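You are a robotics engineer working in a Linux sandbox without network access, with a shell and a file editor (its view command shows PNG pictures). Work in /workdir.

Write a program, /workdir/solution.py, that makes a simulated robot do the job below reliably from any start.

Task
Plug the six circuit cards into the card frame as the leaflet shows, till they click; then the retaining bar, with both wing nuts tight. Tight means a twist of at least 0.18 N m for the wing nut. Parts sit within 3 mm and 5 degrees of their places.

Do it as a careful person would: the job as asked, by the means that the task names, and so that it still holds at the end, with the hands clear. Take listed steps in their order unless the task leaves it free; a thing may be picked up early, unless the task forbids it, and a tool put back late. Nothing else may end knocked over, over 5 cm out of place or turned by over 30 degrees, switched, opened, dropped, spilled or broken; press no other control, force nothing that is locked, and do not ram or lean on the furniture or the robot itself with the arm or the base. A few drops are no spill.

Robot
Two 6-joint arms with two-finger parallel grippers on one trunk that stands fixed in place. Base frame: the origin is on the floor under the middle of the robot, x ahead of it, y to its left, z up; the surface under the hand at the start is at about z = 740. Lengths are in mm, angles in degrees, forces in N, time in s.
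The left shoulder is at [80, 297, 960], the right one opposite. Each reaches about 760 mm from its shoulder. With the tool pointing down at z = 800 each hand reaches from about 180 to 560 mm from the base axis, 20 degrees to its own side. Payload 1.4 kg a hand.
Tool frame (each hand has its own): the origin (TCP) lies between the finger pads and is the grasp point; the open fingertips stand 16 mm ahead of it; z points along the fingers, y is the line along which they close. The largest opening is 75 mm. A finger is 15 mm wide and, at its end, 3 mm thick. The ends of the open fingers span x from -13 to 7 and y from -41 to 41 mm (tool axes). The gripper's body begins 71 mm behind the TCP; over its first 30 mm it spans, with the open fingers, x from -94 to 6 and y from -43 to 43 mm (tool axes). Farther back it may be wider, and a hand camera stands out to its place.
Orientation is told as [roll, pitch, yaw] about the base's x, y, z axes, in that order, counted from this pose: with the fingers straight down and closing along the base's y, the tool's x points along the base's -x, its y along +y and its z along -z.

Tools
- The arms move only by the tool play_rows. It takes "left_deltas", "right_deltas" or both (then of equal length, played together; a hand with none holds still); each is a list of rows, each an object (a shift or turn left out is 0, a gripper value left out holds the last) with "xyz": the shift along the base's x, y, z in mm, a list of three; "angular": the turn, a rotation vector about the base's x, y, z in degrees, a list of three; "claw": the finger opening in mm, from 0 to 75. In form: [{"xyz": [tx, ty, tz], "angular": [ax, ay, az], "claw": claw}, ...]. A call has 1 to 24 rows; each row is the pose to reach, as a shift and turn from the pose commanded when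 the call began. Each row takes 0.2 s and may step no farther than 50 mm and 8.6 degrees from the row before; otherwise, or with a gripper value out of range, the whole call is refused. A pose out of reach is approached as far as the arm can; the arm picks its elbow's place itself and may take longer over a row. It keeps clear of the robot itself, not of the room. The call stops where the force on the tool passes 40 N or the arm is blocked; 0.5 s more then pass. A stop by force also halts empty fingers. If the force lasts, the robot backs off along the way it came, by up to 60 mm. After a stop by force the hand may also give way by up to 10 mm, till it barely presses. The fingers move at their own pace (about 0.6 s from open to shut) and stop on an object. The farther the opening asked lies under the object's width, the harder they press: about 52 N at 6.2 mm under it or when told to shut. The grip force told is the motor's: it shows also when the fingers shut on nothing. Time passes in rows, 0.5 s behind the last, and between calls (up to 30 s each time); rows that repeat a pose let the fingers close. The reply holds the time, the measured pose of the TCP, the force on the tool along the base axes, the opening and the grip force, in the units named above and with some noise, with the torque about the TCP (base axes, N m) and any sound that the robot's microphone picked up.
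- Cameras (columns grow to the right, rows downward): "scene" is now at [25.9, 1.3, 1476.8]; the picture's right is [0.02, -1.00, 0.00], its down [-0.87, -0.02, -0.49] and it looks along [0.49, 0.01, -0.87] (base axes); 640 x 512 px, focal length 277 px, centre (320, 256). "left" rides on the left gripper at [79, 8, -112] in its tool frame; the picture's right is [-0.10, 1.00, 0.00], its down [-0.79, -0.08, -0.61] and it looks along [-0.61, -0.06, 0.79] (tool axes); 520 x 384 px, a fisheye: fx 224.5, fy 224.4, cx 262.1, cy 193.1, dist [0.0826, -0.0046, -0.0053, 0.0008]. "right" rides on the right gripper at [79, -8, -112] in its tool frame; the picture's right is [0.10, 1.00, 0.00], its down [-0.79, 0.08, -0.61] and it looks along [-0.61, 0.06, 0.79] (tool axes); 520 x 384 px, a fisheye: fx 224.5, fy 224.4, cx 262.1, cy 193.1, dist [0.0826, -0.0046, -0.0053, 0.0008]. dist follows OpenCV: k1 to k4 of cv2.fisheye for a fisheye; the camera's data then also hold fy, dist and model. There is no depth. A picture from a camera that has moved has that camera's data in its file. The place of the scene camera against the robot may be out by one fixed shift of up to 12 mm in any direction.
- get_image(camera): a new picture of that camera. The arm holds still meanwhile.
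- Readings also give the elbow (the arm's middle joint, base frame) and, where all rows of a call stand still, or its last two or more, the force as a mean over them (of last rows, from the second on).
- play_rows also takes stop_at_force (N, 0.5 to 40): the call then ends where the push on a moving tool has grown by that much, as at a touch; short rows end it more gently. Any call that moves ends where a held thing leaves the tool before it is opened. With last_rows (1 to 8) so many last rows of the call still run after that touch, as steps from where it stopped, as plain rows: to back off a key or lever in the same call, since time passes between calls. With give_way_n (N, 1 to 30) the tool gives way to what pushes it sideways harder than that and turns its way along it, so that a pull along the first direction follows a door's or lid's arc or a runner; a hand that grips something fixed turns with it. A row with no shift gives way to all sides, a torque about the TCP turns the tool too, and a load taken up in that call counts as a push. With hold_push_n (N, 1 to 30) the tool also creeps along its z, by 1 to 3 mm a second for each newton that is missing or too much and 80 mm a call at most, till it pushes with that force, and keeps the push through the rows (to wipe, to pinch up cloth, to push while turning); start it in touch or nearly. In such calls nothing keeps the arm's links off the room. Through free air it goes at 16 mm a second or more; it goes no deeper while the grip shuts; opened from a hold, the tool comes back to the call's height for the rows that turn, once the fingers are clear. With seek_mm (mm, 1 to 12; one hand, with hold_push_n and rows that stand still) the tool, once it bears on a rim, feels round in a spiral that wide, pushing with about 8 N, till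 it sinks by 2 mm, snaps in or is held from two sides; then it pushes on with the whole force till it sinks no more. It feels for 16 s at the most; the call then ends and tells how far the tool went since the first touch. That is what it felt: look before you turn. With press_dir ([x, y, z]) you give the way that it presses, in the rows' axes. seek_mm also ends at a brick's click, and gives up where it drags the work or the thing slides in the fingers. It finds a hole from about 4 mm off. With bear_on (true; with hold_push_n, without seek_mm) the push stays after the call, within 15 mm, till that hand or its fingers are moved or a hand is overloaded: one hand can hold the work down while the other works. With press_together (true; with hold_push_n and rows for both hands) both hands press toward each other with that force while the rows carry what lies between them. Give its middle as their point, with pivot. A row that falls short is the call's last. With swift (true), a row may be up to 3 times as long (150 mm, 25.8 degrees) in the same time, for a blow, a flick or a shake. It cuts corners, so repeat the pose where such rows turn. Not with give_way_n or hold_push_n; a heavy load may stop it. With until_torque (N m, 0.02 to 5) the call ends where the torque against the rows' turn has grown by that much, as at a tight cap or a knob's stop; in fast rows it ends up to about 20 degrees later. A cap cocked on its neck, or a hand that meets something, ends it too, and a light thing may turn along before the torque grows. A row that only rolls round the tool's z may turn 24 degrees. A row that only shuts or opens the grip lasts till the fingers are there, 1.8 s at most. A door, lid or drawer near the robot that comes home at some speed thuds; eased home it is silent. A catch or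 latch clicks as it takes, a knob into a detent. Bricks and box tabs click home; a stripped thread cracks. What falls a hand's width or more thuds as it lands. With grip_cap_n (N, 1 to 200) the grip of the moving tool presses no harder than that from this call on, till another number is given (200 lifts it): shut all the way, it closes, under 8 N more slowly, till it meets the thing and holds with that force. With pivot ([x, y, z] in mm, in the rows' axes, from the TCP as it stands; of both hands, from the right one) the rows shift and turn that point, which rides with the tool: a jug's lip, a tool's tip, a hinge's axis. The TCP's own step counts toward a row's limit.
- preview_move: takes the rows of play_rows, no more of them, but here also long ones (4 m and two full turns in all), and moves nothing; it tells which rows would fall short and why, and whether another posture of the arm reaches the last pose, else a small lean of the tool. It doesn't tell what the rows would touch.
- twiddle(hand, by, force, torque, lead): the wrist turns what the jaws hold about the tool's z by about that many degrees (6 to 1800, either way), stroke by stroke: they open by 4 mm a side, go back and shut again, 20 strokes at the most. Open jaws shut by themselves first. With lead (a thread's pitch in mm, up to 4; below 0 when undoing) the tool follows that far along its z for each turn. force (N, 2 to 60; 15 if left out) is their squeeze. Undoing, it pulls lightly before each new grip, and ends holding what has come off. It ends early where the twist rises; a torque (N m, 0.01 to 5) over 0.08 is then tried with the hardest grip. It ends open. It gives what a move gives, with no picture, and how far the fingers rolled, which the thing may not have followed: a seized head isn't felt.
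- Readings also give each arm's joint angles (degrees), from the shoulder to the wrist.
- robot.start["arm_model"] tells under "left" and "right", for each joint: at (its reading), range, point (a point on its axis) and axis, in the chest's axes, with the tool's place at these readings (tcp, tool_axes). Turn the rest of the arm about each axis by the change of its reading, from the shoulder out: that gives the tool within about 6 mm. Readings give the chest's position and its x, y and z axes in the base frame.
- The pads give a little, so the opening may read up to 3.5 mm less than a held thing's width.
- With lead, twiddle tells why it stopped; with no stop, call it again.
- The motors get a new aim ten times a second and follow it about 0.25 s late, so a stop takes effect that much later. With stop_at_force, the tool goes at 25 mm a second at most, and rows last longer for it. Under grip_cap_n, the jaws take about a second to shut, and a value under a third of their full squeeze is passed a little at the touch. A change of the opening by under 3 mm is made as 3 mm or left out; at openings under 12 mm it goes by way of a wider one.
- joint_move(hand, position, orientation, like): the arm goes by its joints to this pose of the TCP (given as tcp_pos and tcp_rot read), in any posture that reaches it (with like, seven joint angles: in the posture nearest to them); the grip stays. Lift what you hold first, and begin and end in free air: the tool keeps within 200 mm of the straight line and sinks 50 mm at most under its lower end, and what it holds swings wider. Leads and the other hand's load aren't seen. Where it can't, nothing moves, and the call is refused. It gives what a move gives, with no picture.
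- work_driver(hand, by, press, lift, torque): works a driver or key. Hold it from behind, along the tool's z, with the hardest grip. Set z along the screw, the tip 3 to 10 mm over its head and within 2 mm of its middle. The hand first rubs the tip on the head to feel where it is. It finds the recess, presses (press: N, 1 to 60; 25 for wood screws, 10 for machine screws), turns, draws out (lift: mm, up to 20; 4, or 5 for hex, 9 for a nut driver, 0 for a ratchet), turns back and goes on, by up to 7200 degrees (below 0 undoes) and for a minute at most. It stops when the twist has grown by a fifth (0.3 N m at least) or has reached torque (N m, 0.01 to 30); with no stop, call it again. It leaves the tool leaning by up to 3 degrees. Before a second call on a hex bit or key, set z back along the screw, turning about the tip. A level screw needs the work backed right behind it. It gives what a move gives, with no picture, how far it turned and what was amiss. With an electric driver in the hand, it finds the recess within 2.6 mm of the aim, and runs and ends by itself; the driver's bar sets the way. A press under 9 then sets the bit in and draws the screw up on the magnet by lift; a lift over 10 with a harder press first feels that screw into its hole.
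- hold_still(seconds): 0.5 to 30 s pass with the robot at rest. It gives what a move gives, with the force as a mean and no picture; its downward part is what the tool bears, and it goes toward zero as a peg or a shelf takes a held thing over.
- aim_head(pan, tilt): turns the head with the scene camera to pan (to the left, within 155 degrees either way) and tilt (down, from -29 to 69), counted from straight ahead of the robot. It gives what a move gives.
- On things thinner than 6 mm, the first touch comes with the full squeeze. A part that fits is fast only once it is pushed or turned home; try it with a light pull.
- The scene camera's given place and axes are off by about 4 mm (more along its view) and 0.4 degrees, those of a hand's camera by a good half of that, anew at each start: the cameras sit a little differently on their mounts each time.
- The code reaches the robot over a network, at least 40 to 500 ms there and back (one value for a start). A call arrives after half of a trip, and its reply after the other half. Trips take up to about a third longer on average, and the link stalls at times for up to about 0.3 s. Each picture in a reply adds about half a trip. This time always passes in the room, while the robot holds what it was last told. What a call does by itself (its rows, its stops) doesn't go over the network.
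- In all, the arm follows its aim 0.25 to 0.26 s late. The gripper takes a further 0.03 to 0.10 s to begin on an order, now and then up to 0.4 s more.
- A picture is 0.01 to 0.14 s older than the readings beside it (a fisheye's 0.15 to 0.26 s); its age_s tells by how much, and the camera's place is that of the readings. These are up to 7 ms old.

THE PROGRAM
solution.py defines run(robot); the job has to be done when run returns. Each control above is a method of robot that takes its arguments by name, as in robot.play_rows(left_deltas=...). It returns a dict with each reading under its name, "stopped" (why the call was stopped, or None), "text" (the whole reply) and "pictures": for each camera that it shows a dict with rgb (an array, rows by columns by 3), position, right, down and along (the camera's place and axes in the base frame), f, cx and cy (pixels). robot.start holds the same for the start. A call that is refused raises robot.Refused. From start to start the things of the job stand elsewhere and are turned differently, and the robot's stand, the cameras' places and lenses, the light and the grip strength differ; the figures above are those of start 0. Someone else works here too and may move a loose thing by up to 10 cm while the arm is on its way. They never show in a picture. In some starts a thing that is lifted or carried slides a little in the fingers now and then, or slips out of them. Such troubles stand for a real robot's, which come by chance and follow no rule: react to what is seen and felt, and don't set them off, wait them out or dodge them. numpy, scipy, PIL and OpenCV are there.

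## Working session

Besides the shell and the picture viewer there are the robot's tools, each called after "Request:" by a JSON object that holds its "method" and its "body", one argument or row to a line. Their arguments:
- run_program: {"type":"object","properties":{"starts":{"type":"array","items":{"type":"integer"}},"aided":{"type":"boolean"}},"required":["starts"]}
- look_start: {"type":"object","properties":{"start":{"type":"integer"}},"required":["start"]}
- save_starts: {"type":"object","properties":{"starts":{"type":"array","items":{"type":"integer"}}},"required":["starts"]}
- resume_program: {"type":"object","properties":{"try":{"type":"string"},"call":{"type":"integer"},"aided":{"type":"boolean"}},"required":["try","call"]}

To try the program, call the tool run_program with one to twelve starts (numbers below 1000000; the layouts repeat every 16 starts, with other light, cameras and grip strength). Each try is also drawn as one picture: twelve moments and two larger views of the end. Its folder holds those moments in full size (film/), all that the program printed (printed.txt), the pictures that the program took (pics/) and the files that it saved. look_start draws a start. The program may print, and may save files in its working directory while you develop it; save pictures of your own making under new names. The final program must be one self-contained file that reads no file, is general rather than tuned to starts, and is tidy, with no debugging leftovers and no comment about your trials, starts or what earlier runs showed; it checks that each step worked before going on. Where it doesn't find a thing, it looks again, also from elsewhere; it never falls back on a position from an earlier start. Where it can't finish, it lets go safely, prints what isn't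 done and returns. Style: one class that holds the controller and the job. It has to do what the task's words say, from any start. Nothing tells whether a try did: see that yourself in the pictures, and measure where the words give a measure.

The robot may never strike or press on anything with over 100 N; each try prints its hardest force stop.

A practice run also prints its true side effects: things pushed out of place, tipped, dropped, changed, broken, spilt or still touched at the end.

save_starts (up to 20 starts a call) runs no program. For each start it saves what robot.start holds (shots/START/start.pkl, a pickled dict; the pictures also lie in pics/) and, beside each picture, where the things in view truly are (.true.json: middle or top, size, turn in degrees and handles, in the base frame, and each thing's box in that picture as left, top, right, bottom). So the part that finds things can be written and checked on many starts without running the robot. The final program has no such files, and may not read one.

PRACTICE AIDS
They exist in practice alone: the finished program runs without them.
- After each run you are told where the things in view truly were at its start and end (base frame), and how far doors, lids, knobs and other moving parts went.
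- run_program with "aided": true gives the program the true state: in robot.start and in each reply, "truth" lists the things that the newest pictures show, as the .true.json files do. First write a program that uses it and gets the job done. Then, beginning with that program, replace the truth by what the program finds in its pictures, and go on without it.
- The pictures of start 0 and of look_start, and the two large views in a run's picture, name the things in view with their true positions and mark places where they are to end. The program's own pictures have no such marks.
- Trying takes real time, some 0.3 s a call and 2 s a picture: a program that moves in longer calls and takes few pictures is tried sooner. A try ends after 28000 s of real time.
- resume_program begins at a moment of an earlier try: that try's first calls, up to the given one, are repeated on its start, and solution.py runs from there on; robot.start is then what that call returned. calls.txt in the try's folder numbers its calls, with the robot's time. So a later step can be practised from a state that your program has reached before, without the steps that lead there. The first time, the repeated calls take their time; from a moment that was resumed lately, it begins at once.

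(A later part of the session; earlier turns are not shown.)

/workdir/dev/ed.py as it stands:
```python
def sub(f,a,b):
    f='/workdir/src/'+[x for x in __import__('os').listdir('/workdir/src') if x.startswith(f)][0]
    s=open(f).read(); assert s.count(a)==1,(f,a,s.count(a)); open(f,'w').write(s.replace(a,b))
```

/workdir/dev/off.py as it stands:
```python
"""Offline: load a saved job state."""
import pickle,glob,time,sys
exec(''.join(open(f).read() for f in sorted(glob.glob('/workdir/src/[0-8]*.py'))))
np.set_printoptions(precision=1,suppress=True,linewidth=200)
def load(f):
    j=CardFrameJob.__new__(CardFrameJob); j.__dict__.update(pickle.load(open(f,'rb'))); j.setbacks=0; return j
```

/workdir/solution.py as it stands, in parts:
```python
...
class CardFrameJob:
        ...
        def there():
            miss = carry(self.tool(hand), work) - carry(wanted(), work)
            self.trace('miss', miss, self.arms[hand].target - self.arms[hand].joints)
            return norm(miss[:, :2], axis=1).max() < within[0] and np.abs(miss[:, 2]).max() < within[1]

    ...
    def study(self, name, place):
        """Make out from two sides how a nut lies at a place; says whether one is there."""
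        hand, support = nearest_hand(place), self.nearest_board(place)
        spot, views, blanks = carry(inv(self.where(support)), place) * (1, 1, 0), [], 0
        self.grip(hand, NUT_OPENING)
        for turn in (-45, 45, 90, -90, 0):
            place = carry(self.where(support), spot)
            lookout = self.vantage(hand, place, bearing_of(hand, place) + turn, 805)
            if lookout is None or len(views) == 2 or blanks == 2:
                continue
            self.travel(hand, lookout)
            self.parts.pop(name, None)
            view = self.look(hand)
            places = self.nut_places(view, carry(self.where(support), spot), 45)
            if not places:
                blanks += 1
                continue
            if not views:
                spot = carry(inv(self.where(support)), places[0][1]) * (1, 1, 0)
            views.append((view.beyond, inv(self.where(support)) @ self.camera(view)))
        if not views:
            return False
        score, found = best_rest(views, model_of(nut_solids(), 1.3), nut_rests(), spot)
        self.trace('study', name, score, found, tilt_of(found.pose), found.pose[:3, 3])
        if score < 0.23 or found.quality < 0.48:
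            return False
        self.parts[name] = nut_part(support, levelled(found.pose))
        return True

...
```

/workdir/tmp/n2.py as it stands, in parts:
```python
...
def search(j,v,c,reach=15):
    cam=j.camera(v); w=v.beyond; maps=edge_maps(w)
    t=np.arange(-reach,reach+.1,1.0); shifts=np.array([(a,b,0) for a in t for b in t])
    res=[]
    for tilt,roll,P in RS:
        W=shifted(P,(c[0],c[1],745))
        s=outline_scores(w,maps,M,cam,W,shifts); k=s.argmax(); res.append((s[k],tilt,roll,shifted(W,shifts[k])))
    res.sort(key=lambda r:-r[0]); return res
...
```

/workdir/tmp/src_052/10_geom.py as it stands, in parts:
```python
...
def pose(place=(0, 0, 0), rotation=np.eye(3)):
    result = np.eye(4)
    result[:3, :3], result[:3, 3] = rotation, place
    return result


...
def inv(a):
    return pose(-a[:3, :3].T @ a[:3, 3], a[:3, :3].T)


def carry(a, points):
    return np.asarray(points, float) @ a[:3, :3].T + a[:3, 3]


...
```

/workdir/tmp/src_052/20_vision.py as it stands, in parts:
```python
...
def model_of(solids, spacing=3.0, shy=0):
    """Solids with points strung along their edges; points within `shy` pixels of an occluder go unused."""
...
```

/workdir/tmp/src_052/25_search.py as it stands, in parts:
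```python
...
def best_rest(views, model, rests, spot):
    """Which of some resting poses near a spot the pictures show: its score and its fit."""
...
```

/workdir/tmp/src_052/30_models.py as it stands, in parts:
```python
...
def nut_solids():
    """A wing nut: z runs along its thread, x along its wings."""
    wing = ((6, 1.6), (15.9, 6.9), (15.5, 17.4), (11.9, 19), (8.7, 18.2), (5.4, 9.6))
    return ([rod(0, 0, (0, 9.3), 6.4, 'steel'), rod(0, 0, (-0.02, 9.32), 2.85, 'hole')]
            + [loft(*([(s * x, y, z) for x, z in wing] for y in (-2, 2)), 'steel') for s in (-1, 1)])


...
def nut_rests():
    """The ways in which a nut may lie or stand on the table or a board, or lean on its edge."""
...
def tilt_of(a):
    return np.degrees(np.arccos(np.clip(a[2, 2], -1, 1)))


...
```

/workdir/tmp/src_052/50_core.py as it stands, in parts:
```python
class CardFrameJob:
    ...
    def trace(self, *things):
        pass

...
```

```bash
cd /workdir && python3 - <<'E'
exec(open('dev/off.py').read())
V,cb,fr=pickle.load(open('tmp/ph.pkl','rb'))
for n,p in ((520,(688,-99)),(528,(688,-108)),(536,(687,-98)),(536,(689,-204)),(520,(689,-210)),(546,(690,-172))):
    v,cam=V[n]
    spot=carry(inv(fr),np.array([*p,740.]))*(1,1,0)
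    s,f=best_rest([(v.beyond,inv(fr)@cam)],model_of(nut_solids(),1.3),nut_rests(),spot)
    print(n,p,round(s,3),round(f.quality,2),f.count,carry(fr,f.pose[:3,3]),tilt_of(f.pose))
E
python3 - <<'E'
import glob,re,numpy as np
rows=[]
for f in sorted(glob.glob('/workdir/runs/0[345]*_start*/trace.txt')):
    L=open(f).read().split('\n')
    for k,l in enumerate(L):
        m=re.search(r'study (\w+) wing nut ([\d.]+) q([\d.]+) n(\d+)',l)
        if m:
            tops=[]
            for b in L[max(k-16,0):k][::-1]:
                if ' study ' in b: break
                if ' places ' in b:
                    t=re.findall(r'\(([\d.]+), array',b); tops.append(float(t[0]) if t else 0)
            rows.append((float(m[2]),float(m[3]),int(m[4]),tops[:2],f.split('/')[3]))
print(len(rows))
for r in sorted(rows)[:25]: print(r)
print()
for r in sorted(rows,key=lambda r:r[1])[:25]: print(r)
E
```

```text
520 (688, -99) 0.2 0.62 147 [ 693.7 -117.9  745.7] 69.42014079021935
528 (688, -108) 0.187 0.64 145 [ 693.6 -118.3  745.7] 70.30224653465197
536 (687, -98) 0.213 0.57 141 [691.4 -94.3 745.9] 73.59634218236765
536 (689, -204) 0.215 0.59 137 [ 672.5 -207.5  759.6] 113.64864632296505
520 (689, -210) 0.229 0.61 167 [ 697.7 -228.5  746.1] 73.65732003517206
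546 (690, -172) 0.163 0.49 105 [ 676.8 -168.9  760.2] 118.86942724473548
659
(0.08202744, 0.51, 156, [0.12, 0.11], '033_start71')
(0.08500631, 0.42, 227, [0.21, 0.2], '052_start221')
(0.08669053, 0.26, 309, [0.15, 0.13], '033_start69')
(0.09634723, 0.39, 289, [0.26, 0.17], '033_start69')
(0.10037583, 0.28, 335, [0.13, 0.16], '033_start69')
(0.10042791, 0.17, 318, [0.31, 0.23], '044_start117')
(0.110434234, 0.16, 314, [0.26, 0.18], '044_start120')
(0.11235953, 0.39, 308, [0.18, 0.18], '033_start69')
(0.11477788, 0.35, 326, [0.17, 0.16], '033_start69')
(0.11691381, 0.69, 163, [0.16, 0.15], '034_start89')
(0.12610821, 0.22, 342, [0.19, 0.25], '034_start89')
(0.12823752, 0.37, 317, [0.32, 0.35], '034_start89')
(0.13392465, 0.38, 330, [0.25, 0.17], '034_start89')
(0.13558015, 0.25, 345, [0.15, 0.12], '033_start69')
(0.13812236, 0.4, 305, [0.23, 0.18], '034_start89')
(0.14131472, 0.35, 311, [0.26, 0.23], '033_start69')
(0.1449744, 0.36, 299, [0.27, 0.19], '033_start69')
(0.14633891, 0.49, 143, [0.09, 0.21], '034_start89')
(0.15220015, 0.4, 336, [0.18, 0.21], '034_start89')
(0.15355025, 0.32, 257, [0.25, 0.2], '033_start69')
(0.1535928, 0.39, 301, [0.27, 0.19], '034_start89')
(0.15426616, 0.52, 161, [0.1, 0.22], '044_start120')
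(0.15585122, 0.38, 303, [0.23, 0.25], '034_start89')
(0.16178639, 0.46, 308, [0.47, 0.38], '044_start112')
(0.16219461, 0.37, 307, [0.27, 0.19], '034_start89')

(0.110434234, 0.16, 314, [0.26, 0.18], '044_start120')
(0.10042791, 0.17, 318, [0.31, 0.23], '044_start117')
(0.12610821, 0.22, 342, [0.19, 0.25], '034_start89')
(0.13558015, 0.25, 345, [0.15, 0.12], '033_start69')
(0.08669053, 0.26, 309, [0.15, 0.13], '033_start69')
(0.10037583, 0.28, 335, [0.13, 0.16], '033_start69')
(0.15355025, 0.32, 257, [0.25, 0.2], '033_start69')
(0.17640907, 0.34, 306, [0.28, 0.18], '034_start89')
(0.14131472, 0.35, 311, [0.26, 0.23], '033_start69')
(0.11477788, 0.35, 326, [0.17, 0.16], '033_start69')
(0.16323955, 0.35, 168, [0.35, 0.31], '034_start89')
(0.1449744, 0.36, 299, [0.27, 0.19], '033_start69')
(0.19889335, 0.36, 295, [0.3, 0.18], '034_start89')
(0.20423216, 0.37, 335, [0.48, 0.17], '034_start81')
(0.16219461, 0.37, 307, [0.27, 0.19], '034_start89')
(0.12823752, 0.37, 317, [0.32, 0.35], '034_start89')
(0.15585122, 0.38, 303, [0.23, 0.25], '034_start89')
(0.13392465, 0.38, 330, [0.25, 0.17], '034_start89')
(0.17331806, 0.38, 308, [0.28, 0.18], '034_start89')
(0.09634723, 0.39, 289, [0.26, 0.17], '033_start69')
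(0.11235953, 0.39, 308, [0.18, 0.18], '033_start69')
(0.1535928, 0.39, 301, [0.27, 0.19], '034_start89')
(0.18050301, 0.39, 313, [0.25, 0.28], '034_start89')
(0.19032277, 0.4, 310, [0.43, 0.08], '033_start69')
(0.13812236, 0.4, 305, [0.23, 0.18], '034_start89')
```

```bash
cd /workdir && python3 - <<'E'
import glob,re,numpy as np
rows=[]
for f in sorted(glob.glob('/workdir/runs/0[2345]*_start*/trace.txt')):
    L=open(f).read().split('\n')
    for k,l in enumerate(L):
        m=re.search(r'study (\w+) wing nut ([\d.]+) q([\d.]+) n(\d+) ([\d.]+) (.*)',l)
        if m: rows.append((round(float(m[2]),3),float(m[3]),int(m[4]),m[5],m[6],f.split('/')[3],l.split()[0]))
for r in sorted(rows):
    if 0.19<r[0]<0.34: print(r)
print()
for r in sorted(rows,key=lambda r:r[1]):
    if r[0]>=0.23 and r[1]<0.62: print(r)
E
```

```text
(0.199, 0.36, 295, '116.73', '[-7.22 76.86 20.38]', '034_start89', '412')
(0.201, 0.54, 298, '71.07', '[-76.62 189.99 5.84]', '033_start69', '245')
(0.204, 0.37, 335, '5.95', '[ -1.96 101.79 11.04]', '034_start81', '197')
(0.217, 0.42, 310, '74.91', '[ 4.29 -166.04 6.61]', '033_start69', '326')
(0.228, 0.5, 156, '71.43', '[-60.83 103.83 6.07]', '034_start89', '407')
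(0.236, 0.44, 146, '71.33', '[-60.41 104.76 5.74]', '034_start89', '289')
(0.243, 0.7, 338, '3.18', '[37.88 86.92 10.53]', '034_start81', '219')
(0.246, 0.62, 99, '122.01', '[ 40.75 221.97 20.37]', '033_start69', '384')
(0.263, 0.48, 159, '93.84', '[-62.55 92.09 6.72]', '034_start89', '520')
(0.29, 0.71, 299, '0.46', '[40.03 86.8 10.77]', '031_start48', '380')
(0.291, 0.64, 314, '1.83', '[43.85 88.96 10.74]', '049_start176', '419')
(0.293, 0.66, 337, '0.71', '[42.68 66.5 10.82]', '037_start110', '524')
(0.293, 0.7, 343, '4.78', '[-39.85 -54.2 11.19]', '044_start121', '261')
(0.297, 0.45, 282, '91.88', '[ -65.73 -121.33 16.33]', '052_start217', '211')
(0.297, 0.65, 306, '118.09', '[ 11.35 -21.36 20.64]', '044_start120', '476')
(0.3, 0.64, 338, '0.22', '[ 49.49 112.88 10.67]', '044_start113', '529')
(0.311, 0.7, 339, '5.68', '[ 15.07 -29.61 9.66]', '044_start120', '550')
(0.312, 0.7, 318, '3.09', '[ 51.42 111.33 10.73]', '049_start177', '685')
(0.323, 0.69, 308, '90.47', '[64.46 36.47 16.3 ]', '052_start211', '280')
(0.324, 0.73, 336, '0.39', '[ 24.62 110.09 10.9 ]', '047_start129', '213')
(0.328, 0.67, 350, '0.78', '[-15.27 32.05 10.41]', '033_start71', '348')
(0.329, 0.66, 350, '1.30', '[-15.43 32.13 10.55]', '033_start71', '384')
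(0.332, 0.65, 355, '1.69', '[-15.61 31.8 10.82]', '033_start71', '372')
(0.332, 0.68, 336, '0.66', '[54.02 57.51 10.79]', '052_start211', '534')
(0.335, 0.69, 315, '3.13', '[40.58 94.28 10.73]', '037_start96', '378')
(0.336, 0.67, 342, '69.38', '[ 97.65 -91.23 6.8 ]', '049_start188', '195')
(0.336, 0.75, 341, '0.22', '[41.39 60.78 10.96]', '051_start209', '449')
(0.337, 0.68, 354, '3.70', '[-15.95 32.02 10.43]', '033_start71', '408')
(0.338, 0.68, 354, '2.93', '[-15.89 31.87 10.82]', '033_start71', '396')
(0.339, 0.62, 339, '5.32', '[-182.61 -80.15 0.41]', '049_start176', '256')
(0.339, 0.75, 300, '90.39', '[25.56 94.11 16.03]', '044_start118', '193')

(0.236, 0.44, 146, '71.33', '[-60.41 104.76 5.74]', '034_start89', '289')
(0.297, 0.45, 282, '91.88', '[ -65.73 -121.33 16.33]', '052_start217', '211')
(0.263, 0.48, 159, '93.84', '[-62.55 92.09 6.72]', '034_start89', '520')
(0.393, 0.57, 345, '87.54', '[ 4.48 128.88 16.41]', '044_start113', '187')
(0.343, 0.57, 330, '92.43', '[ 51.69 118.21 16.65]', '047_start128', '209')
(0.354, 0.61, 319, '89.55', '[ 52.35 118.02 16.26]', '049_start176', '227')
(0.342, 0.61, 283, '71.74', '[55.74 22.25 6.63]', '052_start219', '420')
```

```bash
cd /workdir && python3 - <<'E'
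import glob,re,numpy as np
rows=[]
for f in sorted(glob.glob('/workdir/runs/0[2345]*_start*/trace.txt')):
    for l in open(f):
        m=re.search(r'study (\w+) wing nut ([\d.]+) q([\d.]+) n(\d+) ([\d.]+) (.*)',l)
        if m and int(m[4])<215 and float(m[2])>0.2: rows.append((round(float(m[2]),3),float(m[3]),int(m[4]),m[5],m[6],f.split('/')[3],l.split()[0]))
for r in sorted(rows): print(r)
E
cat dev/ed.py; cat dev/build.py
```

```text
(0.228, 0.5, 156, '71.43', '[-60.83 103.83 6.07]', '034_start89', '407')
(0.236, 0.44, 146, '71.33', '[-60.41 104.76 5.74]', '034_start89', '289')
(0.246, 0.62, 99, '122.01', '[ 40.75 221.97 20.37]', '033_start69', '384')
(0.263, 0.48, 159, '93.84', '[-62.55 92.09 6.72]', '034_start89', '520')
(0.542, 0.77, 158, '91.14', '[ 76.42 -33.53 16. ]', '052_start219', '263')
def sub(f,a,b):
    f='/workdir/src/'+[x for x in __import__('os').listdir('/workdir/src') if x.startswith(f)][0]
    s=open(f).read(); assert s.count(a)==1,(f,a,s.count(a)); open(f,'w').write(s.replace(a,b))
"""Builds the final solution.py from src/ without the development lines."""
import ast, glob, re, sys
text = ''
for f in sorted(glob.glob('/workdir/src/[0-9]*.py')):
    part = open(f).read().strip('\n')
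    first = part.split('\n')[0]
    gap = '' if not text else '\n\n' if first.startswith('    ') or '/04_' in f or '/05_' in f else '\n\n\n'
    text += gap + part
text += '\n'
text = text.replace('    def trace(self, *things):\n        pass\n\n', '')
lines = [l for l in text.split('\n') if 'self.trace(' not in l and not l.rstrip().endswith('# DEV')]
text = re.sub(r'\n{4,}', '\n\n\n', '\n'.join(lines))
tree = ast.parse(text)
names = [n.id for n in ast.walk(tree) if isinstance(n, ast.Name) and isinstance(n.ctx, ast.Load)]
attrs = [n.attr for n in ast.walk(tree) if isinstance(n, ast.Attribute) and isinstance(n.ctx, ast.Load)]
for n in ast.walk(tree):
    if isinstance(n, ast.FunctionDef):
        if n.name not in names + attrs + ['run', '__init__']: print('unused function', n.name)
        loads = {m.id for m in ast.walk(n) if isinstance(m, ast.Name) and isinstance(m.ctx, ast.Load)}
        for m in ast.walk(n):
            if isinstance(m, ast.Name) and isinstance(m.ctx, ast.Store) and m.id not in loads and m.id != '_': print('unused local', n.name, m.id)
        for a in n.args.args:
            if a.arg not in loads: print('unused arg', n.name, a.arg)
    if isinstance(n, (ast.Import, ast.ImportFrom)):
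        for a in n.names:
            if (a.asname or a.name) not in names: print('unused import', a.name)
    if isinstance(n, ast.Attribute) and isinstance(n.ctx, ast.Store) and n.attr not in attrs: print('unread attribute', n.attr)
    if isinstance(n, ast.Call) and getattr(n.func, 'id', '') == 'Bag':
        for k in n.keywords:
            if k.arg and k.arg not in attrs: print('unread field', k.arg)
for n in tree.body:
    if isinstance(n, ast.Assign):
        for m in ast.walk(n.targets[0]):
            if isinstance(m, ast.Name) and m.id not in names: print('unused constant', m.id)
import builtins
defined = {m.id for m in ast.walk(tree) if isinstance(m, ast.Name) and isinstance(m.ctx, ast.Store)} | {m.name for m in ast.walk(tree) if isinstance(m, (ast.FunctionDef, ast.ClassDef))} | {m.arg for m in ast.walk(tree) if isinstance(m, ast.arg)} | {a.asname or a.name for m in ast.walk(tree) if isinstance(m, (ast.Import, ast.ImportFrom)) for a in m.names} | {m.name for m in ast.walk(tree) if isinstance(m, ast.ExceptHandler)} | set(dir(builtins))
print('undefined', set(names) - defined)
for k, l in enumerate(text.split('\n')):
    if len(l) > 120: print('long', k + 1, len(l), l.strip()[:60])
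print(len(text.split('\n')), 'lines')
open(sys.argv[1] if len(sys.argv) > 1 else '/workdir/solution.py', 'w').write(text)
```

```bash
cd /workdir && python3 - <<'E'
exec(open('dev/ed.py').read())
sub('74',"        if score < 0.23 or found.quality < 0.48:\n","        if score < (0.24 if len(views) == 2 else 0.32) or found.quality < 0.48:\n")
sub('74','"""Make out from two sides how a nut lies at a place; says whether one is there."""','"""Make out how a nut lies at a place; says whether one is there. One side alone must show it plainly."""')
E
python3 dev/build.py && diff tmp/final_053.py solution.py; python3 -c "import ast;ast.parse(open('/workdir/solution.py').read())" && cp solution.py tmp/final_055.py && grep -n "open(\|pickle\|trace\|DEV\|truth" solution.py; sed -n 1,40p solution.py
```

```text
undefined set()
2447 lines
2047c2047
<         """Make out from two sides how a nut lies at a place; says whether one is there."""
---
>         """Make out how a nut lies at a place; says whether one is there. One side alone must show it plainly."""
2069c2069
<         if score < 0.23 or found.quality < 0.48:
---
>         if score < (0.24 if len(views) == 2 else 0.32) or found.quality < 0.48:
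1219:        if np.trace(spread[:3, :3]) > 40:
"""Plugs six circuit cards into the card frame, lays the retaining bar on and tightens the wing nuts.

The arms are soft and their readings are off, so every step is steered by fitting solid models
of the things to the hand cameras' pictures. Poses are 4 x 4 matrices in millimetres; angles
are in degrees.
"""
from contextlib import suppress
from functools import lru_cache
from itertools import product
from types import SimpleNamespace as Bag

import cv2
import numpy as np
from numpy.linalg import norm
from scipy.optimize import linear_sum_assignment
from scipy.spatial.transform import Rotation

# The robot.
SIDE = {'left': 1, 'right': -1}
DOWN = np.diag([-1.0, 1.0, -1.0])
FINGERTIP, WRIST = 15.1, (-44, 0, -166.3)
HAND_CORNERS = np.array([(x, s * y, z) for s in (-1, 1) for x, y, z in (
    (0, 37.5, 0), (0, 54, -52), (88, 2, -125), (-38, 45, -38), (-89, 53, -58))])
JOINT_LOW = np.array([-146.0, -86.0, 22.0, -86.0, 10.0, -116.0])
JOINT_HIGH = np.array([170.0, 116.0, 170.0, 86.0, 170.0, 116.0])
JOINT_STIFFNESS = np.array([80.0, 80.0, 80.0, 10.0, 10.0, 10.0])   # N m per radian
JOINT_FRICTION = np.array([0.29, 0.76, 0.43, 0.39, 0.45, 0.35])    # degrees that a joint trails
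JOINT_DROOP = np.array([0.0, 0.12, 0.08, 0.0, 0.0, 0.0])
JOINT_BACKLASH = np.array([0.15, 0.0, 0.0, 0.0, 0.05, 0.05])
JOINT_SAG = np.array([0.0, 0.09, 0.16, 0.5, 0.1, 0.0])             # degrees per N m
JOINT_PLAY = np.array([0.15, 0.12, 0.15, 0.18, 0.18, 0.15])

# Where each arm's errors and each large thing's place lie in the filter's state.
STATE = {'left': np.arange(24), 'right': np.arange(24, 48), 'frame': np.arange(48, 51),
         'card board': np.arange(51, 54), 'clamp board': np.arange(54, 57)}
LANDMARKS = ('frame', 'card board', 'clamp board')

# Red, green, blue as a lit top face shows them, and how far off that may be.
COLOURS = {
    'unknown': (128, 115, 100, 150), 'mat': (125, 112, 105, 35), 'wood': (235, 180, 112, 35),
```

Request:
{"method": "run_program", "body": {
  "starts": [256,257,258,260,262,263,264,265,266,267,269,271]
}}

```text
start 256: the program ran to its end; ended at 1285 s after 584 calls; force stops 0; side effects: none; picture: runs/055_start256/film.png
truly, at the start (base frame, mm): card frame middle [412.0, 32.0, 804.0], turned -55.0 degrees; retaining bar middle [398.0, -212.0, 765.0], turned -4.0 degrees; yellow circuit card middle [421.0, 290.0, 789.0], turned -88.0 degrees; blue circuit card middle [303.0, 237.0, 789.0], turned -88.0 degrees; red circuit card middle [422.0, 246.0, 789.0], turned 92.0 degrees; white circuit card middle [300.0, 337.0, 789.0], turned -88.0 degrees; green circuit card middle [420.0, 340.0, 789.0], turned -88.0 degrees; black circuit card middle [301.0, 287.0, 789.0], turned -88.0 degrees; wing nut middle [309.0, -161.0, 756.0], turned 174.0 degrees; wing nut middle [502.0, -302.0, 756.0], turned -125.0 degrees; slotted board middle [391.0, 292.0, 753.0], turned -88.0 degrees; clamp board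 middle [395.0, -247.0, 751.0], turned -94.0 degrees
truly, at the end (base frame, mm): card frame middle [412.0, 32.0, 804.0], turned -55.0 degrees; retaining bar middle [412.0, 33.0, 853.0], turned -55.0 degrees; yellow circuit card middle [361.0, 105.0, 810.0], turned -55.0 degrees; blue circuit card middle [382.0, 76.0, 810.0], turned -55.0 degrees; red circuit card middle [403.0, 46.0, 810.0], turned -55.0 degrees; white circuit card middle [423.0, 16.0, 810.0], turned -55.0 degrees; green circuit card middle [444.0, -13.0, 810.0], turned -55.0 degrees; black circuit card middle [465.0, -42.0, 810.0], turned -55.0 degrees; wing nut middle [344.0, 129.0, 866.0], turned -164.0 degrees; wing nut middle [480.0, -64.0, 866.0], turned 75.0 degrees; putty tin middle [470.0, -475.0, 757.0], turned -100.0 degrees; slotted board middle [391.0, 292.0, 753.0], turned -88.0 degrees; clamp board middle [395.0, -247.0, 751.0], turned -94.0 degrees; record brush middle [565.0, -475.0, 759.0], turned -8.0 degrees
All cards, the bar and both nuts are in place.

start 257: the program ran to its end; ended at 1200 s after 565 calls; force stops 0; side effects: none; picture: runs/055_start257/film.png
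truly, at the start (base frame, mm): card frame middle [443.0, 101.0, 804.0], turned 168.0 degrees; retaining bar middle [414.0, -167.0, 765.0], turned 0.0 degrees; yellow circuit card middle [467.0, 311.0, 789.0], turned -91.0 degrees; blue circuit card middle [347.0, 262.0, 789.0], turned -91.0 degrees; red circuit card middle [467.0, 266.0, 789.0], turned 89.0 degrees; white circuit card middle [348.0, 362.0, 789.0], turned -91.0 degrees; green circuit card middle [468.0, 361.0, 789.0], turned -91.0 degrees; black circuit card middle [347.0, 312.0, 789.0], turned -91.0 degrees; wing nut middle [534.0, -208.0, 756.0], turned -78.0 degrees; wing nut middle [464.0, -244.0, 756.0], turned -142.0 degrees; clamp board middle [415.0, -202.0, 751.0], turned -90.0 degrees; slotted board middle [437.0, 314.0, 753.0], turned -91.0 degrees
truly, at the end (base frame, mm): card frame middle [443.0, 101.0, 804.0], turned 168.0 degrees; retaining bar middle [443.0, 100.0, 853.0], turned -12.0 degrees; yellow circuit card middle [530.0, 82.0, 810.0], turned 168.0 degrees; blue circuit card middle [494.0, 90.0, 810.0], turned 168.0 degrees; red circuit card middle [459.0, 97.0, 810.0], turned 168.0 degrees; white circuit card middle [424.0, 104.0, 810.0], turned 168.0 degrees; green circuit card middle [388.0, 111.0, 810.0], turned 169.0 degrees; black circuit card middle [353.0, 119.0, 810.0], turned 168.0 degrees; wing nut middle [327.0, 124.0, 866.0], turned 104.0 degrees; wing nut middle [558.0, 76.0, 866.0], turned 81.0 degrees; slotted board middle [437.0, 314.0, 753.0], turned -91.0 degrees; putty tin middle [520.0, -425.0, 757.0], turned -100.0 degrees; clamp board middle [415.0, -202.0, 751.0], turned -90.0 degrees
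All cards, the bar and both nuts are in place.

start 258: the program ran to its end; ended at 1356 s after 622 calls; force stops 0; side effects: none; picture: runs/055_start258/film.png
truly, at the start (base frame, mm): card frame middle [442.0, 34.0, 804.0], turned -131.0 degrees; retaining bar middle [478.0, -201.0, 765.0], turned -5.0 degrees; yellow circuit card middle [521.0, 275.0, 789.0], turned -91.0 degrees; blue circuit card middle [400.0, 228.0, 789.0], turned -91.0 degrees; red circuit card middle [520.0, 230.0, 789.0], turned 89.0 degrees; white circuit card middle [402.0, 328.0, 789.0], turned -91.0 degrees; green circuit card middle [522.0, 325.0, 789.0], turned -91.0 degrees; black circuit card middle [401.0, 278.0, 789.0], turned -91.0 degrees; wing nut middle [517.0, -159.0, 756.0], turned -137.0 degrees; wing nut middle [334.0, -308.0, 756.0], turned -123.0 degrees; clamp board middle [476.0, -235.0, 751.0], turned -95.0 degrees; slotted board middle [491.0, 278.0, 753.0], turned -91.0 degrees
truly, at the end (base frame, mm): card frame middle [442.0, 34.0, 804.0], turned -131.0 degrees; retaining bar middle [442.0, 34.0, 853.0], turned 49.0 degrees; yellow circuit card middle [500.0, 99.0, 809.0], turned -131.0 degrees; blue circuit card middle [476.0, 72.0, 810.0], turned -131.0 degrees; red circuit card middle [453.0, 45.0, 810.0], turned -131.0 degrees; white circuit card middle [429.0, 18.0, 810.0], turned -132.0 degrees; green circuit card middle [405.0, -9.0, 809.0], turned -131.0 degrees; black circuit card middle [382.0, -36.0, 809.0], turned -131.0 degrees; wing nut middle [520.0, 122.0, 866.0], turned 84.0 degrees; wing nut middle [364.0, -56.0, 866.0], turned 87.0 degrees; slotted board middle [491.0, 278.0, 753.0], turned -91.0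 degrees; putty tin middle [570.0, -475.0, 757.0], turned -100.0 degrees
Setback: the first wing nut does not go over the stud.
All cards, the bar and both nuts are in place.

start 260: the program ran to its end; ended at 1271 s after 571 calls; force stops 0; side effects: none; picture: runs/055_start260/film.png
truly, at the start (base frame, mm): card frame middle [402.0, -33.0, 804.0], turned 83.0 degrees; retaining bar middle [475.0, -241.0, 765.0], turned 3.0 degrees; yellow circuit card middle [531.0, 221.0, 789.0], turned -91.0 degrees; blue circuit card middle [410.0, 173.0, 789.0], turned -91.0 degrees; red circuit card middle [530.0, 176.0, 789.0], turned 89.0 degrees; white circuit card middle [412.0, 273.0, 789.0], turned -91.0 degrees; green circuit card middle [532.0, 271.0, 789.0], turned -91.0 degrees; black circuit card middle [411.0, 223.0, 789.0], turned -91.0 degrees; wing nut middle [366.0, -297.0, 756.0], turned 19.0 degrees; wing nut middle [457.0, -317.0, 756.0], turned -3.0 degrees; clamp board middle [477.0, -276.0, 751.0], turned -87.0 degrees; slotted board middle [501.0, 224.0, 753.0], turned -91.0 degrees
truly, at the end (base frame, mm): card frame middle [402.0, -33.0, 804.0], turned 83.0 degrees; retaining bar middle [402.0, -32.0, 853.0], turned 83.0 degrees; yellow circuit card middle [390.0, -120.0, 810.0], turned 83.0 degrees; blue circuit card middle [395.0, -85.0, 810.0], turned 83.0 degrees; red circuit card middle [399.0, -49.0, 809.0], turned 82.0 degrees; white circuit card middle [404.0, -14.0, 810.0], turned 83.0 degrees; green circuit card middle [408.0, 23.0, 810.0], turned 83.0 degrees; black circuit card middle [413.0, 58.0, 809.0], turned 83.0 degrees; wing nut middle [416.0, 84.0, 866.0], turned 95.0 degrees; wing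 nut middle [386.0, -150.0, 866.0], turned 66.0 degrees; clamp board middle [477.0, -276.0, 751.0], turned -87.0 degrees; putty tin middle [570.0, -525.0, 757.0], turned -100.0 degrees
All cards, the bar and both nuts are in place.

start 262: the program ran to its end; ended at 1287 s after 594 calls; force stops 0; side effects: none; picture: runs/055_start262/film.png
truly, at the start (base frame, mm): card frame middle [395.0, 10.0, 804.0], turned 162.0 degrees; retaining bar middle [367.0, -281.0, 765.0], turned 6.0 degrees; yellow circuit card middle [416.0, 236.0, 789.0], turned -92.0 degrees; blue circuit card middle [294.0, 190.0, 789.0], turned -92.0 degrees; red circuit card middle [414.0, 191.0, 789.0], turned 88.0 degrees; white circuit card middle [298.0, 290.0, 789.0], turned -92.0 degrees; green circuit card middle [418.0, 286.0, 789.0], turned -92.0 degrees; black circuit card middle [296.0, 240.0, 789.0], turned -92.0 degrees; wing nut middle [475.0, -329.0, 756.0], turned 104.0 degrees; wing nut middle [303.0, -244.0, 756.0], turned 85.0 degrees; clamp board middle [370.0, -316.0, 751.0], turned -84.0 degrees; slotted board middle [386.0, 240.0, 753.0], turned -92.0 degrees; control unit leaflet middle [676.0, -66.0, 873.0], turned -85.0 degrees
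truly, at the end (base frame, mm): card frame middle [395.0, 10.0, 804.0], turned 162.0 degrees; retaining bar middle [395.0, 10.0, 853.0], turned -18.0 degrees; yellow circuit card middle [479.0, -18.0, 810.0], turned 162.0 degrees; blue circuit card middle [445.0, -7.0, 810.0], turned 162.0 degrees; red circuit card middle [410.0, 5.0, 810.0], turned 162.0 degrees; white circuit card middle [376.0, 16.0, 810.0], turned 161.0 degrees; green circuit card middle [342.0, 27.0, 809.0], turned 162.0 degrees; black circuit card middle [307.0, 39.0, 809.0], turned 162.0 degrees; wing nut middle [283.0, 47.0, 866.0], turned 105.0 degrees; wing nut middle [507.0, -27.0, 866.0], turned 74.0 degrees; clamp board middle [370.0, -316.0, 751.0], turned -84.0 degrees; putty tin middle [470.0, -525.0, 757.0], turned -100.0 degrees; slotted board middle [386.0, 240.0, 753.0], turned -92.0 degrees; record brush middle [565.0, -525.0, 759.0], turned -8.0 degrees
All cards, the bar and both nuts are in place.

start 263: the program ran to its end; ended at 1278 s after 595 calls; force stops 0; side effects: none; picture: runs/055_start263/film.png
truly, at the start (base frame, mm): card frame middle [462.0, -70.0, 804.0], turned 97.0 degrees; retaining bar middle [492.0, -286.0, 765.0], turned -1.0 degrees; yellow circuit card middle [523.0, 176.0, 789.0], turned -95.0 degrees; blue circuit card middle [399.0, 136.0, 789.0], turned -95.0 degrees; red circuit card middle [519.0, 132.0, 789.0], turned 85.0 degrees; white circuit card middle [407.0, 236.0, 789.0], turned -95.0 degrees; green circuit card middle [527.0, 226.0, 789.0], turned -95.0 degrees; black circuit card middle [403.0, 186.0, 789.0], turned -95.0 degrees; wing nut middle [519.0, -326.0, 756.0], turned -13.0 degrees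; wing nut middle [344.0, -352.0, 756.0], turned 160.0 degrees; clamp board middle [491.0, -321.0, 751.0], turned -91.0 degrees; slotted board middle [493.0, 181.0, 753.0], turned -95.0 degrees
truly, at the end (base frame, mm): card frame middle [462.0, -70.0, 804.0], turned 97.0 degrees; retaining bar middle [461.0, -70.0, 853.0], turned 97.0 degrees; yellow circuit card middle [472.0, -159.0, 810.0], turned 97.0 degrees; blue circuit card middle [468.0, -123.0, 810.0], turned 97.0 degrees; red circuit card middle [463.0, -87.0, 810.0], turned 97.0 degrees; white circuit card middle [459.0, -51.0, 810.0], turned 97.0 degrees; green circuit card middle [455.0, -15.0, 810.0], turned 97.0 degrees; black circuit card middle [450.0, 20.0, 810.0], turned 97.0 degrees; wing nut middle [447.0, 47.0, 866.0], turned -92.0 degrees; wing nut middle [476.0, -187.0, 866.0], turned 68.0 degrees; clamp board middle [492.0, -321.0, 751.0], turned -91.0 degrees
All cards, the bar and both nuts are in place.

start 264: the program ran to its end; ended at 1320 s after 622 calls; force stops 0; side effects: none; picture: runs/055_start264/film.png
truly, at the start (base frame, mm): card frame middle [426.0, 61.0, 804.0], turned 148.0 degrees; retaining bar middle [431.0, -173.0, 765.0], turned -10.0 degrees; yellow circuit card middle [473.0, 302.0, 789.0], turned -96.0 degrees; blue circuit card middle [348.0, 265.0, 789.0], turned -96.0 degrees; red circuit card middle [468.0, 258.0, 789.0], turned 84.0 degrees; white circuit card middle [359.0, 364.0, 789.0], turned -96.0 degrees; green circuit card middle [478.0, 352.0, 789.0], turned -96.0 degrees; black circuit card middle [354.0, 314.0, 789.0], turned -96.0 degrees; wing nut middle [480.0, -243.0, 756.0], turned -114.0 degrees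; wing nut middle [305.0, -244.0, 756.0], turned -164.0 degrees; clamp board middle [425.0, -208.0, 751.0], turned -100.0 degrees; slotted board middle [443.0, 308.0, 753.0], turned -96.0 degrees
truly, at the end (base frame, mm): card frame middle [426.0, 61.0, 804.0], turned 148.0 degrees; retaining bar middle [426.0, 61.0, 853.0], turned -32.0 degrees; yellow circuit card middle [501.0, 13.0, 810.0], turned 148.0 degrees; blue circuit card middle [471.0, 32.0, 810.0], turned 148.0 degrees; red circuit card middle [440.0, 52.0, 810.0], turned 148.0 degrees; white circuit card middle [410.0, 71.0, 810.0], turned 148.0 degrees; green circuit card middle [379.0, 90.0, 810.0], turned 148.0 degrees; black circuit card middle [349.0, 110.0, 810.0], turned 148.0 degrees; wing nut middle [326.0, 124.0, 866.0], turned 113.0 degrees; wing nut middle [526.0, -3.0, 866.0], turned 71.0 degrees; slotted board middle [443.0, 308.0, 753.0], turned -96.0 degrees; putty tin middle [520.0, -425.0, 757.0], turned -100.0 degrees; clamp board middle [425.0, -208.0, 751.0], turned -100.0 degrees
All cards, the bar and both nuts are in place.

start 265: the program ran to its end; ended at 1424 s after 638 calls; force stops 0; side effects: none; picture: runs/055_start265/film.png
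truly, at the start (base frame, mm): card frame middle [452.0, 140.0, 804.0], turned -175.0 degrees; retaining bar middle [490.0, -135.0, 765.0], turned 0.0 degrees; yellow circuit card middle [527.0, 319.0, 789.0], turned -92.0 degrees; blue circuit card middle [405.0, 273.0, 789.0], turned -92.0 degrees; red circuit card middle [525.0, 275.0, 789.0], turned 88.0 degrees; white circuit card middle [408.0, 373.0, 789.0], turned -92.0 degrees; green circuit card middle [528.0, 369.0, 789.0], turned -92.0 degrees; black circuit card middle [407.0, 323.0, 789.0], turned -92.0 degrees; wing nut middle [329.0, -181.0, 749.0], turned 137.0 degrees; wing nut middle [432.0, -79.0, 749.0], turned -40.0 degrees; slotted board middle [497.0, 323.0, 753.0], turned -92.0 degrees; clamp board middle [490.0, -170.0, 751.0], turned -90.0 degrees
truly, at the end (base frame, mm): card frame middle [452.0, 140.0, 804.0], turned -175.0 degrees; retaining bar middle [452.0, 139.0, 853.0], turned 5.0 degrees; yellow circuit card middle [541.0, 148.0, 810.0], turned -175.0 degrees; blue circuit card middle [505.0, 144.0, 810.0], turned -175.0 degrees; red circuit card middle [469.0, 141.0, 810.0], turned -175.0 degrees; white circuit card middle [433.0, 138.0, 810.0], turned -175.0 degrees; green circuit card middle [397.0, 134.0, 810.0], turned -175.0 degrees; black circuit card middle [361.0, 131.0, 810.0], turned -175.0 degrees; wing nut middle [335.0, 128.0, 866.0], turned -80.0 degrees; slotted board middle [497.0, 323.0, 753.0], turned -92.0 degrees
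Looking again: the first wing nut is not between the fingers.
Looking again: the second wing nut is not between the fingers.
All cards, the bar and both nuts are in place.

start 266: the program ran to its end; ended at 1113 s after 528 calls; force stops 0; side effects: none; picture: runs/055_start266/film.png
truly, at the start (base frame, mm): card frame middle [392.0, -31.0, 804.0], turned -116.0 degrees; retaining bar middle [423.0, -250.0, 765.0], turned 1.0 degrees; yellow circuit card middle [453.0, 231.0, 789.0], turned -94.0 degrees; blue circuit card middle [329.0, 189.0, 789.0], turned -94.0 degrees; red circuit card middle [449.0, 186.0, 789.0], turned 86.0 degrees; white circuit card middle [336.0, 289.0, 789.0], turned -94.0 degrees; green circuit card middle [456.0, 281.0, 789.0], turned -94.0 degrees; black circuit card middle [333.0, 239.0, 789.0], turned -94.0 degrees; wing nut middle [312.0, -296.0, 756.0], turned 51.0 degrees; wing nut middle [383.0, -299.0, 756.0], turned 169.0 degrees; clamp board middle [424.0, -285.0, 751.0], turned -89.0 degrees; slotted board middle [423.0, 236.0, 753.0], turned -94.0 degrees
truly, at the end (base frame, mm): card frame middle [393.0, -31.0, 804.0], turned -116.0 degrees; retaining bar middle [393.0, -31.0, 853.0], turned 65.0 degrees; yellow circuit card middle [431.0, 49.0, 810.0], turned -116.0 degrees; blue circuit card middle [416.0, 17.0, 810.0], turned -116.0 degrees; red circuit card middle [400.0, -16.0, 810.0], turned -115.0 degrees; white circuit card middle [385.0, -49.0, 810.0], turned -116.0 degrees; green circuit card middle [369.0, -81.0, 810.0], turned -116.0 degrees; black circuit card middle [353.0, -114.0, 810.0], turned -115.0 degrees; wing nut middle [342.0, -137.0, 866.0], turned -103.0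 degrees; wing nut middle [444.0, 76.0, 866.0], turned 92.0 degrees; slotted board middle [423.0, 236.0, 753.0], turned -94.0 degrees; clamp board middle [424.0, -285.0, 751.0], turned -89.0 degrees; putty tin middle [520.0, -525.0, 757.0], turned -100.0 degrees
All cards, the bar and both nuts are in place.

start 267: the program ran to its end; ended at 1514 s after 632 calls; force stops 0; side effects: none; picture: runs/055_start267/film.png
truly, at the start (base frame, mm): card frame middle [527.0, -30.0, 804.0], turned -9.0 degrees; retaining bar middle [518.0, -281.0, 765.0], turned 6.0 degrees; yellow circuit card middle [562.0, 170.0, 789.0], turned -85.0 degrees; blue circuit card middle [447.0, 109.0, 789.0], turned -85.0 degrees; red circuit card middle [566.0, 126.0, 789.0], turned 95.0 degrees; white circuit card middle [438.0, 209.0, 789.0], turned -85.0 degrees; green circuit card middle [557.0, 220.0, 789.0], turned -85.0 degrees; black circuit card middle [443.0, 159.0, 789.0], turned -85.0 degrees; wing nut middle [491.0, -387.0, 756.0], turned -146.0 degrees; wing nut middle [518.0, -237.0, 756.0], turned -97.0 degrees; clamp board middle [521.0, -316.0, 751.0], turned -84.0 degrees
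truly, at the end (base frame, mm): card frame middle [497.0, -25.0, 804.0], turned -12.0 degrees; retaining bar middle [498.0, -25.0, 853.0], turned -12.0 degrees; yellow circuit card middle [411.0, -6.0, 810.0], turned -13.0 degrees; blue circuit card middle [447.0, -13.0, 809.0], turned -12.0 degrees; red circuit card middle [482.0, -21.0, 809.0], turned -12.0 degrees; white circuit card middle [517.0, -29.0, 810.0], turned -13.0 degrees; green circuit card middle [552.0, -36.0, 810.0], turned -12.0 degrees; black circuit card middle [587.0, -44.0, 810.0], turned -12.0 degrees; wing nut middle [613.0, -50.0, 866.0], turned 72.0 degrees; wing nut middle [382.0, 1.0, 866.0], turned -93.0 degrees; clamp board middle [521.0, -316.0, 751.0], turned -84.0 degrees
All cards, the bar and both nuts are in place.

start 269: the program ran to its end; ended at 1282 s after 611 calls; force stops 0; side effects: none; picture: runs/055_start269/film.png
truly, at the start (base frame, mm): card frame middle [469.0, 80.0, 804.0], turned -27.0 degrees; retaining bar middle [473.0, -172.0, 765.0], turned -2.0 degrees; yellow circuit card middle [527.0, 304.0, 789.0], turned -90.0 degrees; blue circuit card middle [407.0, 254.0, 789.0], turned -90.0 degrees; red circuit card middle [527.0, 259.0, 789.0], turned 90.0 degrees; white circuit card middle [407.0, 354.0, 789.0], turned -90.0 degrees; green circuit card middle [527.0, 354.0, 789.0], turned -90.0 degrees; black circuit card middle [407.0, 304.0, 789.0], turned -90.0 degrees; wing nut middle [419.0, -222.0, 756.0], turned 14.0 degrees; wing nut middle [512.0, -222.0, 756.0], turned 126.0 degrees; clamp board middle [471.0, -207.0, 751.0], turned -92.0 degrees; slotted board middle [497.0, 307.0, 753.0], turned -90.0 degrees
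truly, at the end (base frame, mm): card frame middle [469.0, 80.0, 804.0], turned -27.0 degrees; retaining bar middle [469.0, 81.0, 853.0], turned -27.0 degrees; yellow circuit card middle [391.0, 121.0, 809.0], turned -27.0 degrees; blue circuit card middle [423.0, 104.0, 810.0], turned -27.0 degrees; red circuit card middle [455.0, 88.0, 810.0], turned -27.0 degrees; white circuit card middle [487.0, 72.0, 810.0], turned -27.0 degrees; green circuit card middle [519.0, 56.0, 810.0], turned -27.0 degrees; black circuit card middle [551.0, 40.0, 810.0], turned -27.0 degrees; wing nut middle [364.0, 134.0, 866.0], turned 107.0 degrees; wing nut middle [575.0, 28.0, 866.0], turned 15.0 degrees; slotted board middle [497.0, 307.0, 753.0], turned -90.0 degrees
All cards, the bar and both nuts are in place.

start 271: the program ran to its end; ended at 1128 s after 533 calls; force stops 0; side effects: none; picture: runs/055_start271/film.png
truly, at the start (base frame, mm): card frame middle [427.0, 31.0, 804.0], turned -70.0 degrees; retaining bar middle [446.0, -214.0, 765.0], turned 3.0 degrees; yellow circuit card middle [464.0, 289.0, 789.0], turned -91.0 degrees; blue circuit card middle [343.0, 240.0, 789.0], turned -91.0 degrees; red circuit card middle [463.0, 244.0, 789.0], turned 89.0 degrees; white circuit card middle [345.0, 340.0, 789.0], turned -91.0 degrees; green circuit card middle [465.0, 339.0, 789.0], turned -91.0 degrees; black circuit card middle [344.0, 290.0, 789.0], turned -91.0 degrees; wing nut middle [350.0, -173.0, 756.0], turned 168.0 degrees; wing nut middle [306.0, -308.0, 756.0], turned 59.0 degrees; slotted board middle [434.0, 292.0, 753.0], turned -91.0 degrees; clamp board middle [448.0, -249.0, 751.0], turned -87.0 degrees
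truly, at the end (base frame, mm): card frame middle [427.0, 31.0, 804.0], turned -70.0 degrees; retaining bar middle [427.0, 30.0, 853.0], turned 110.0 degrees; yellow circuit card middle [397.0, 114.0, 810.0], turned -70.0 degrees; blue circuit card middle [410.0, 80.0, 810.0], turned -70.0 degrees; red circuit card middle [422.0, 46.0, 809.0], turned -70.0 degrees; white circuit card middle [434.0, 12.0, 809.0], turned -70.0 degrees; green circuit card middle [447.0, -22.0, 810.0], turned -70.0 degrees; black circuit card middle [459.0, -55.0, 810.0], turned -70.0 degrees; wing nut middle [387.0, 142.0, 866.0], turned 96.0 degrees; wing nut middle [468.0, -80.0, 866.0], turned 76.0 degrees; slotted board middle [434.0, 292.0, 753.0], turned -91.0 degrees; putty tin middle [520.0, -475.0, 757.0], turned -100.0 degrees; clamp board middle [448.0, -249.0, 751.0], turned -87.0 degrees
All cards, the bar and both nuts are in place.
```

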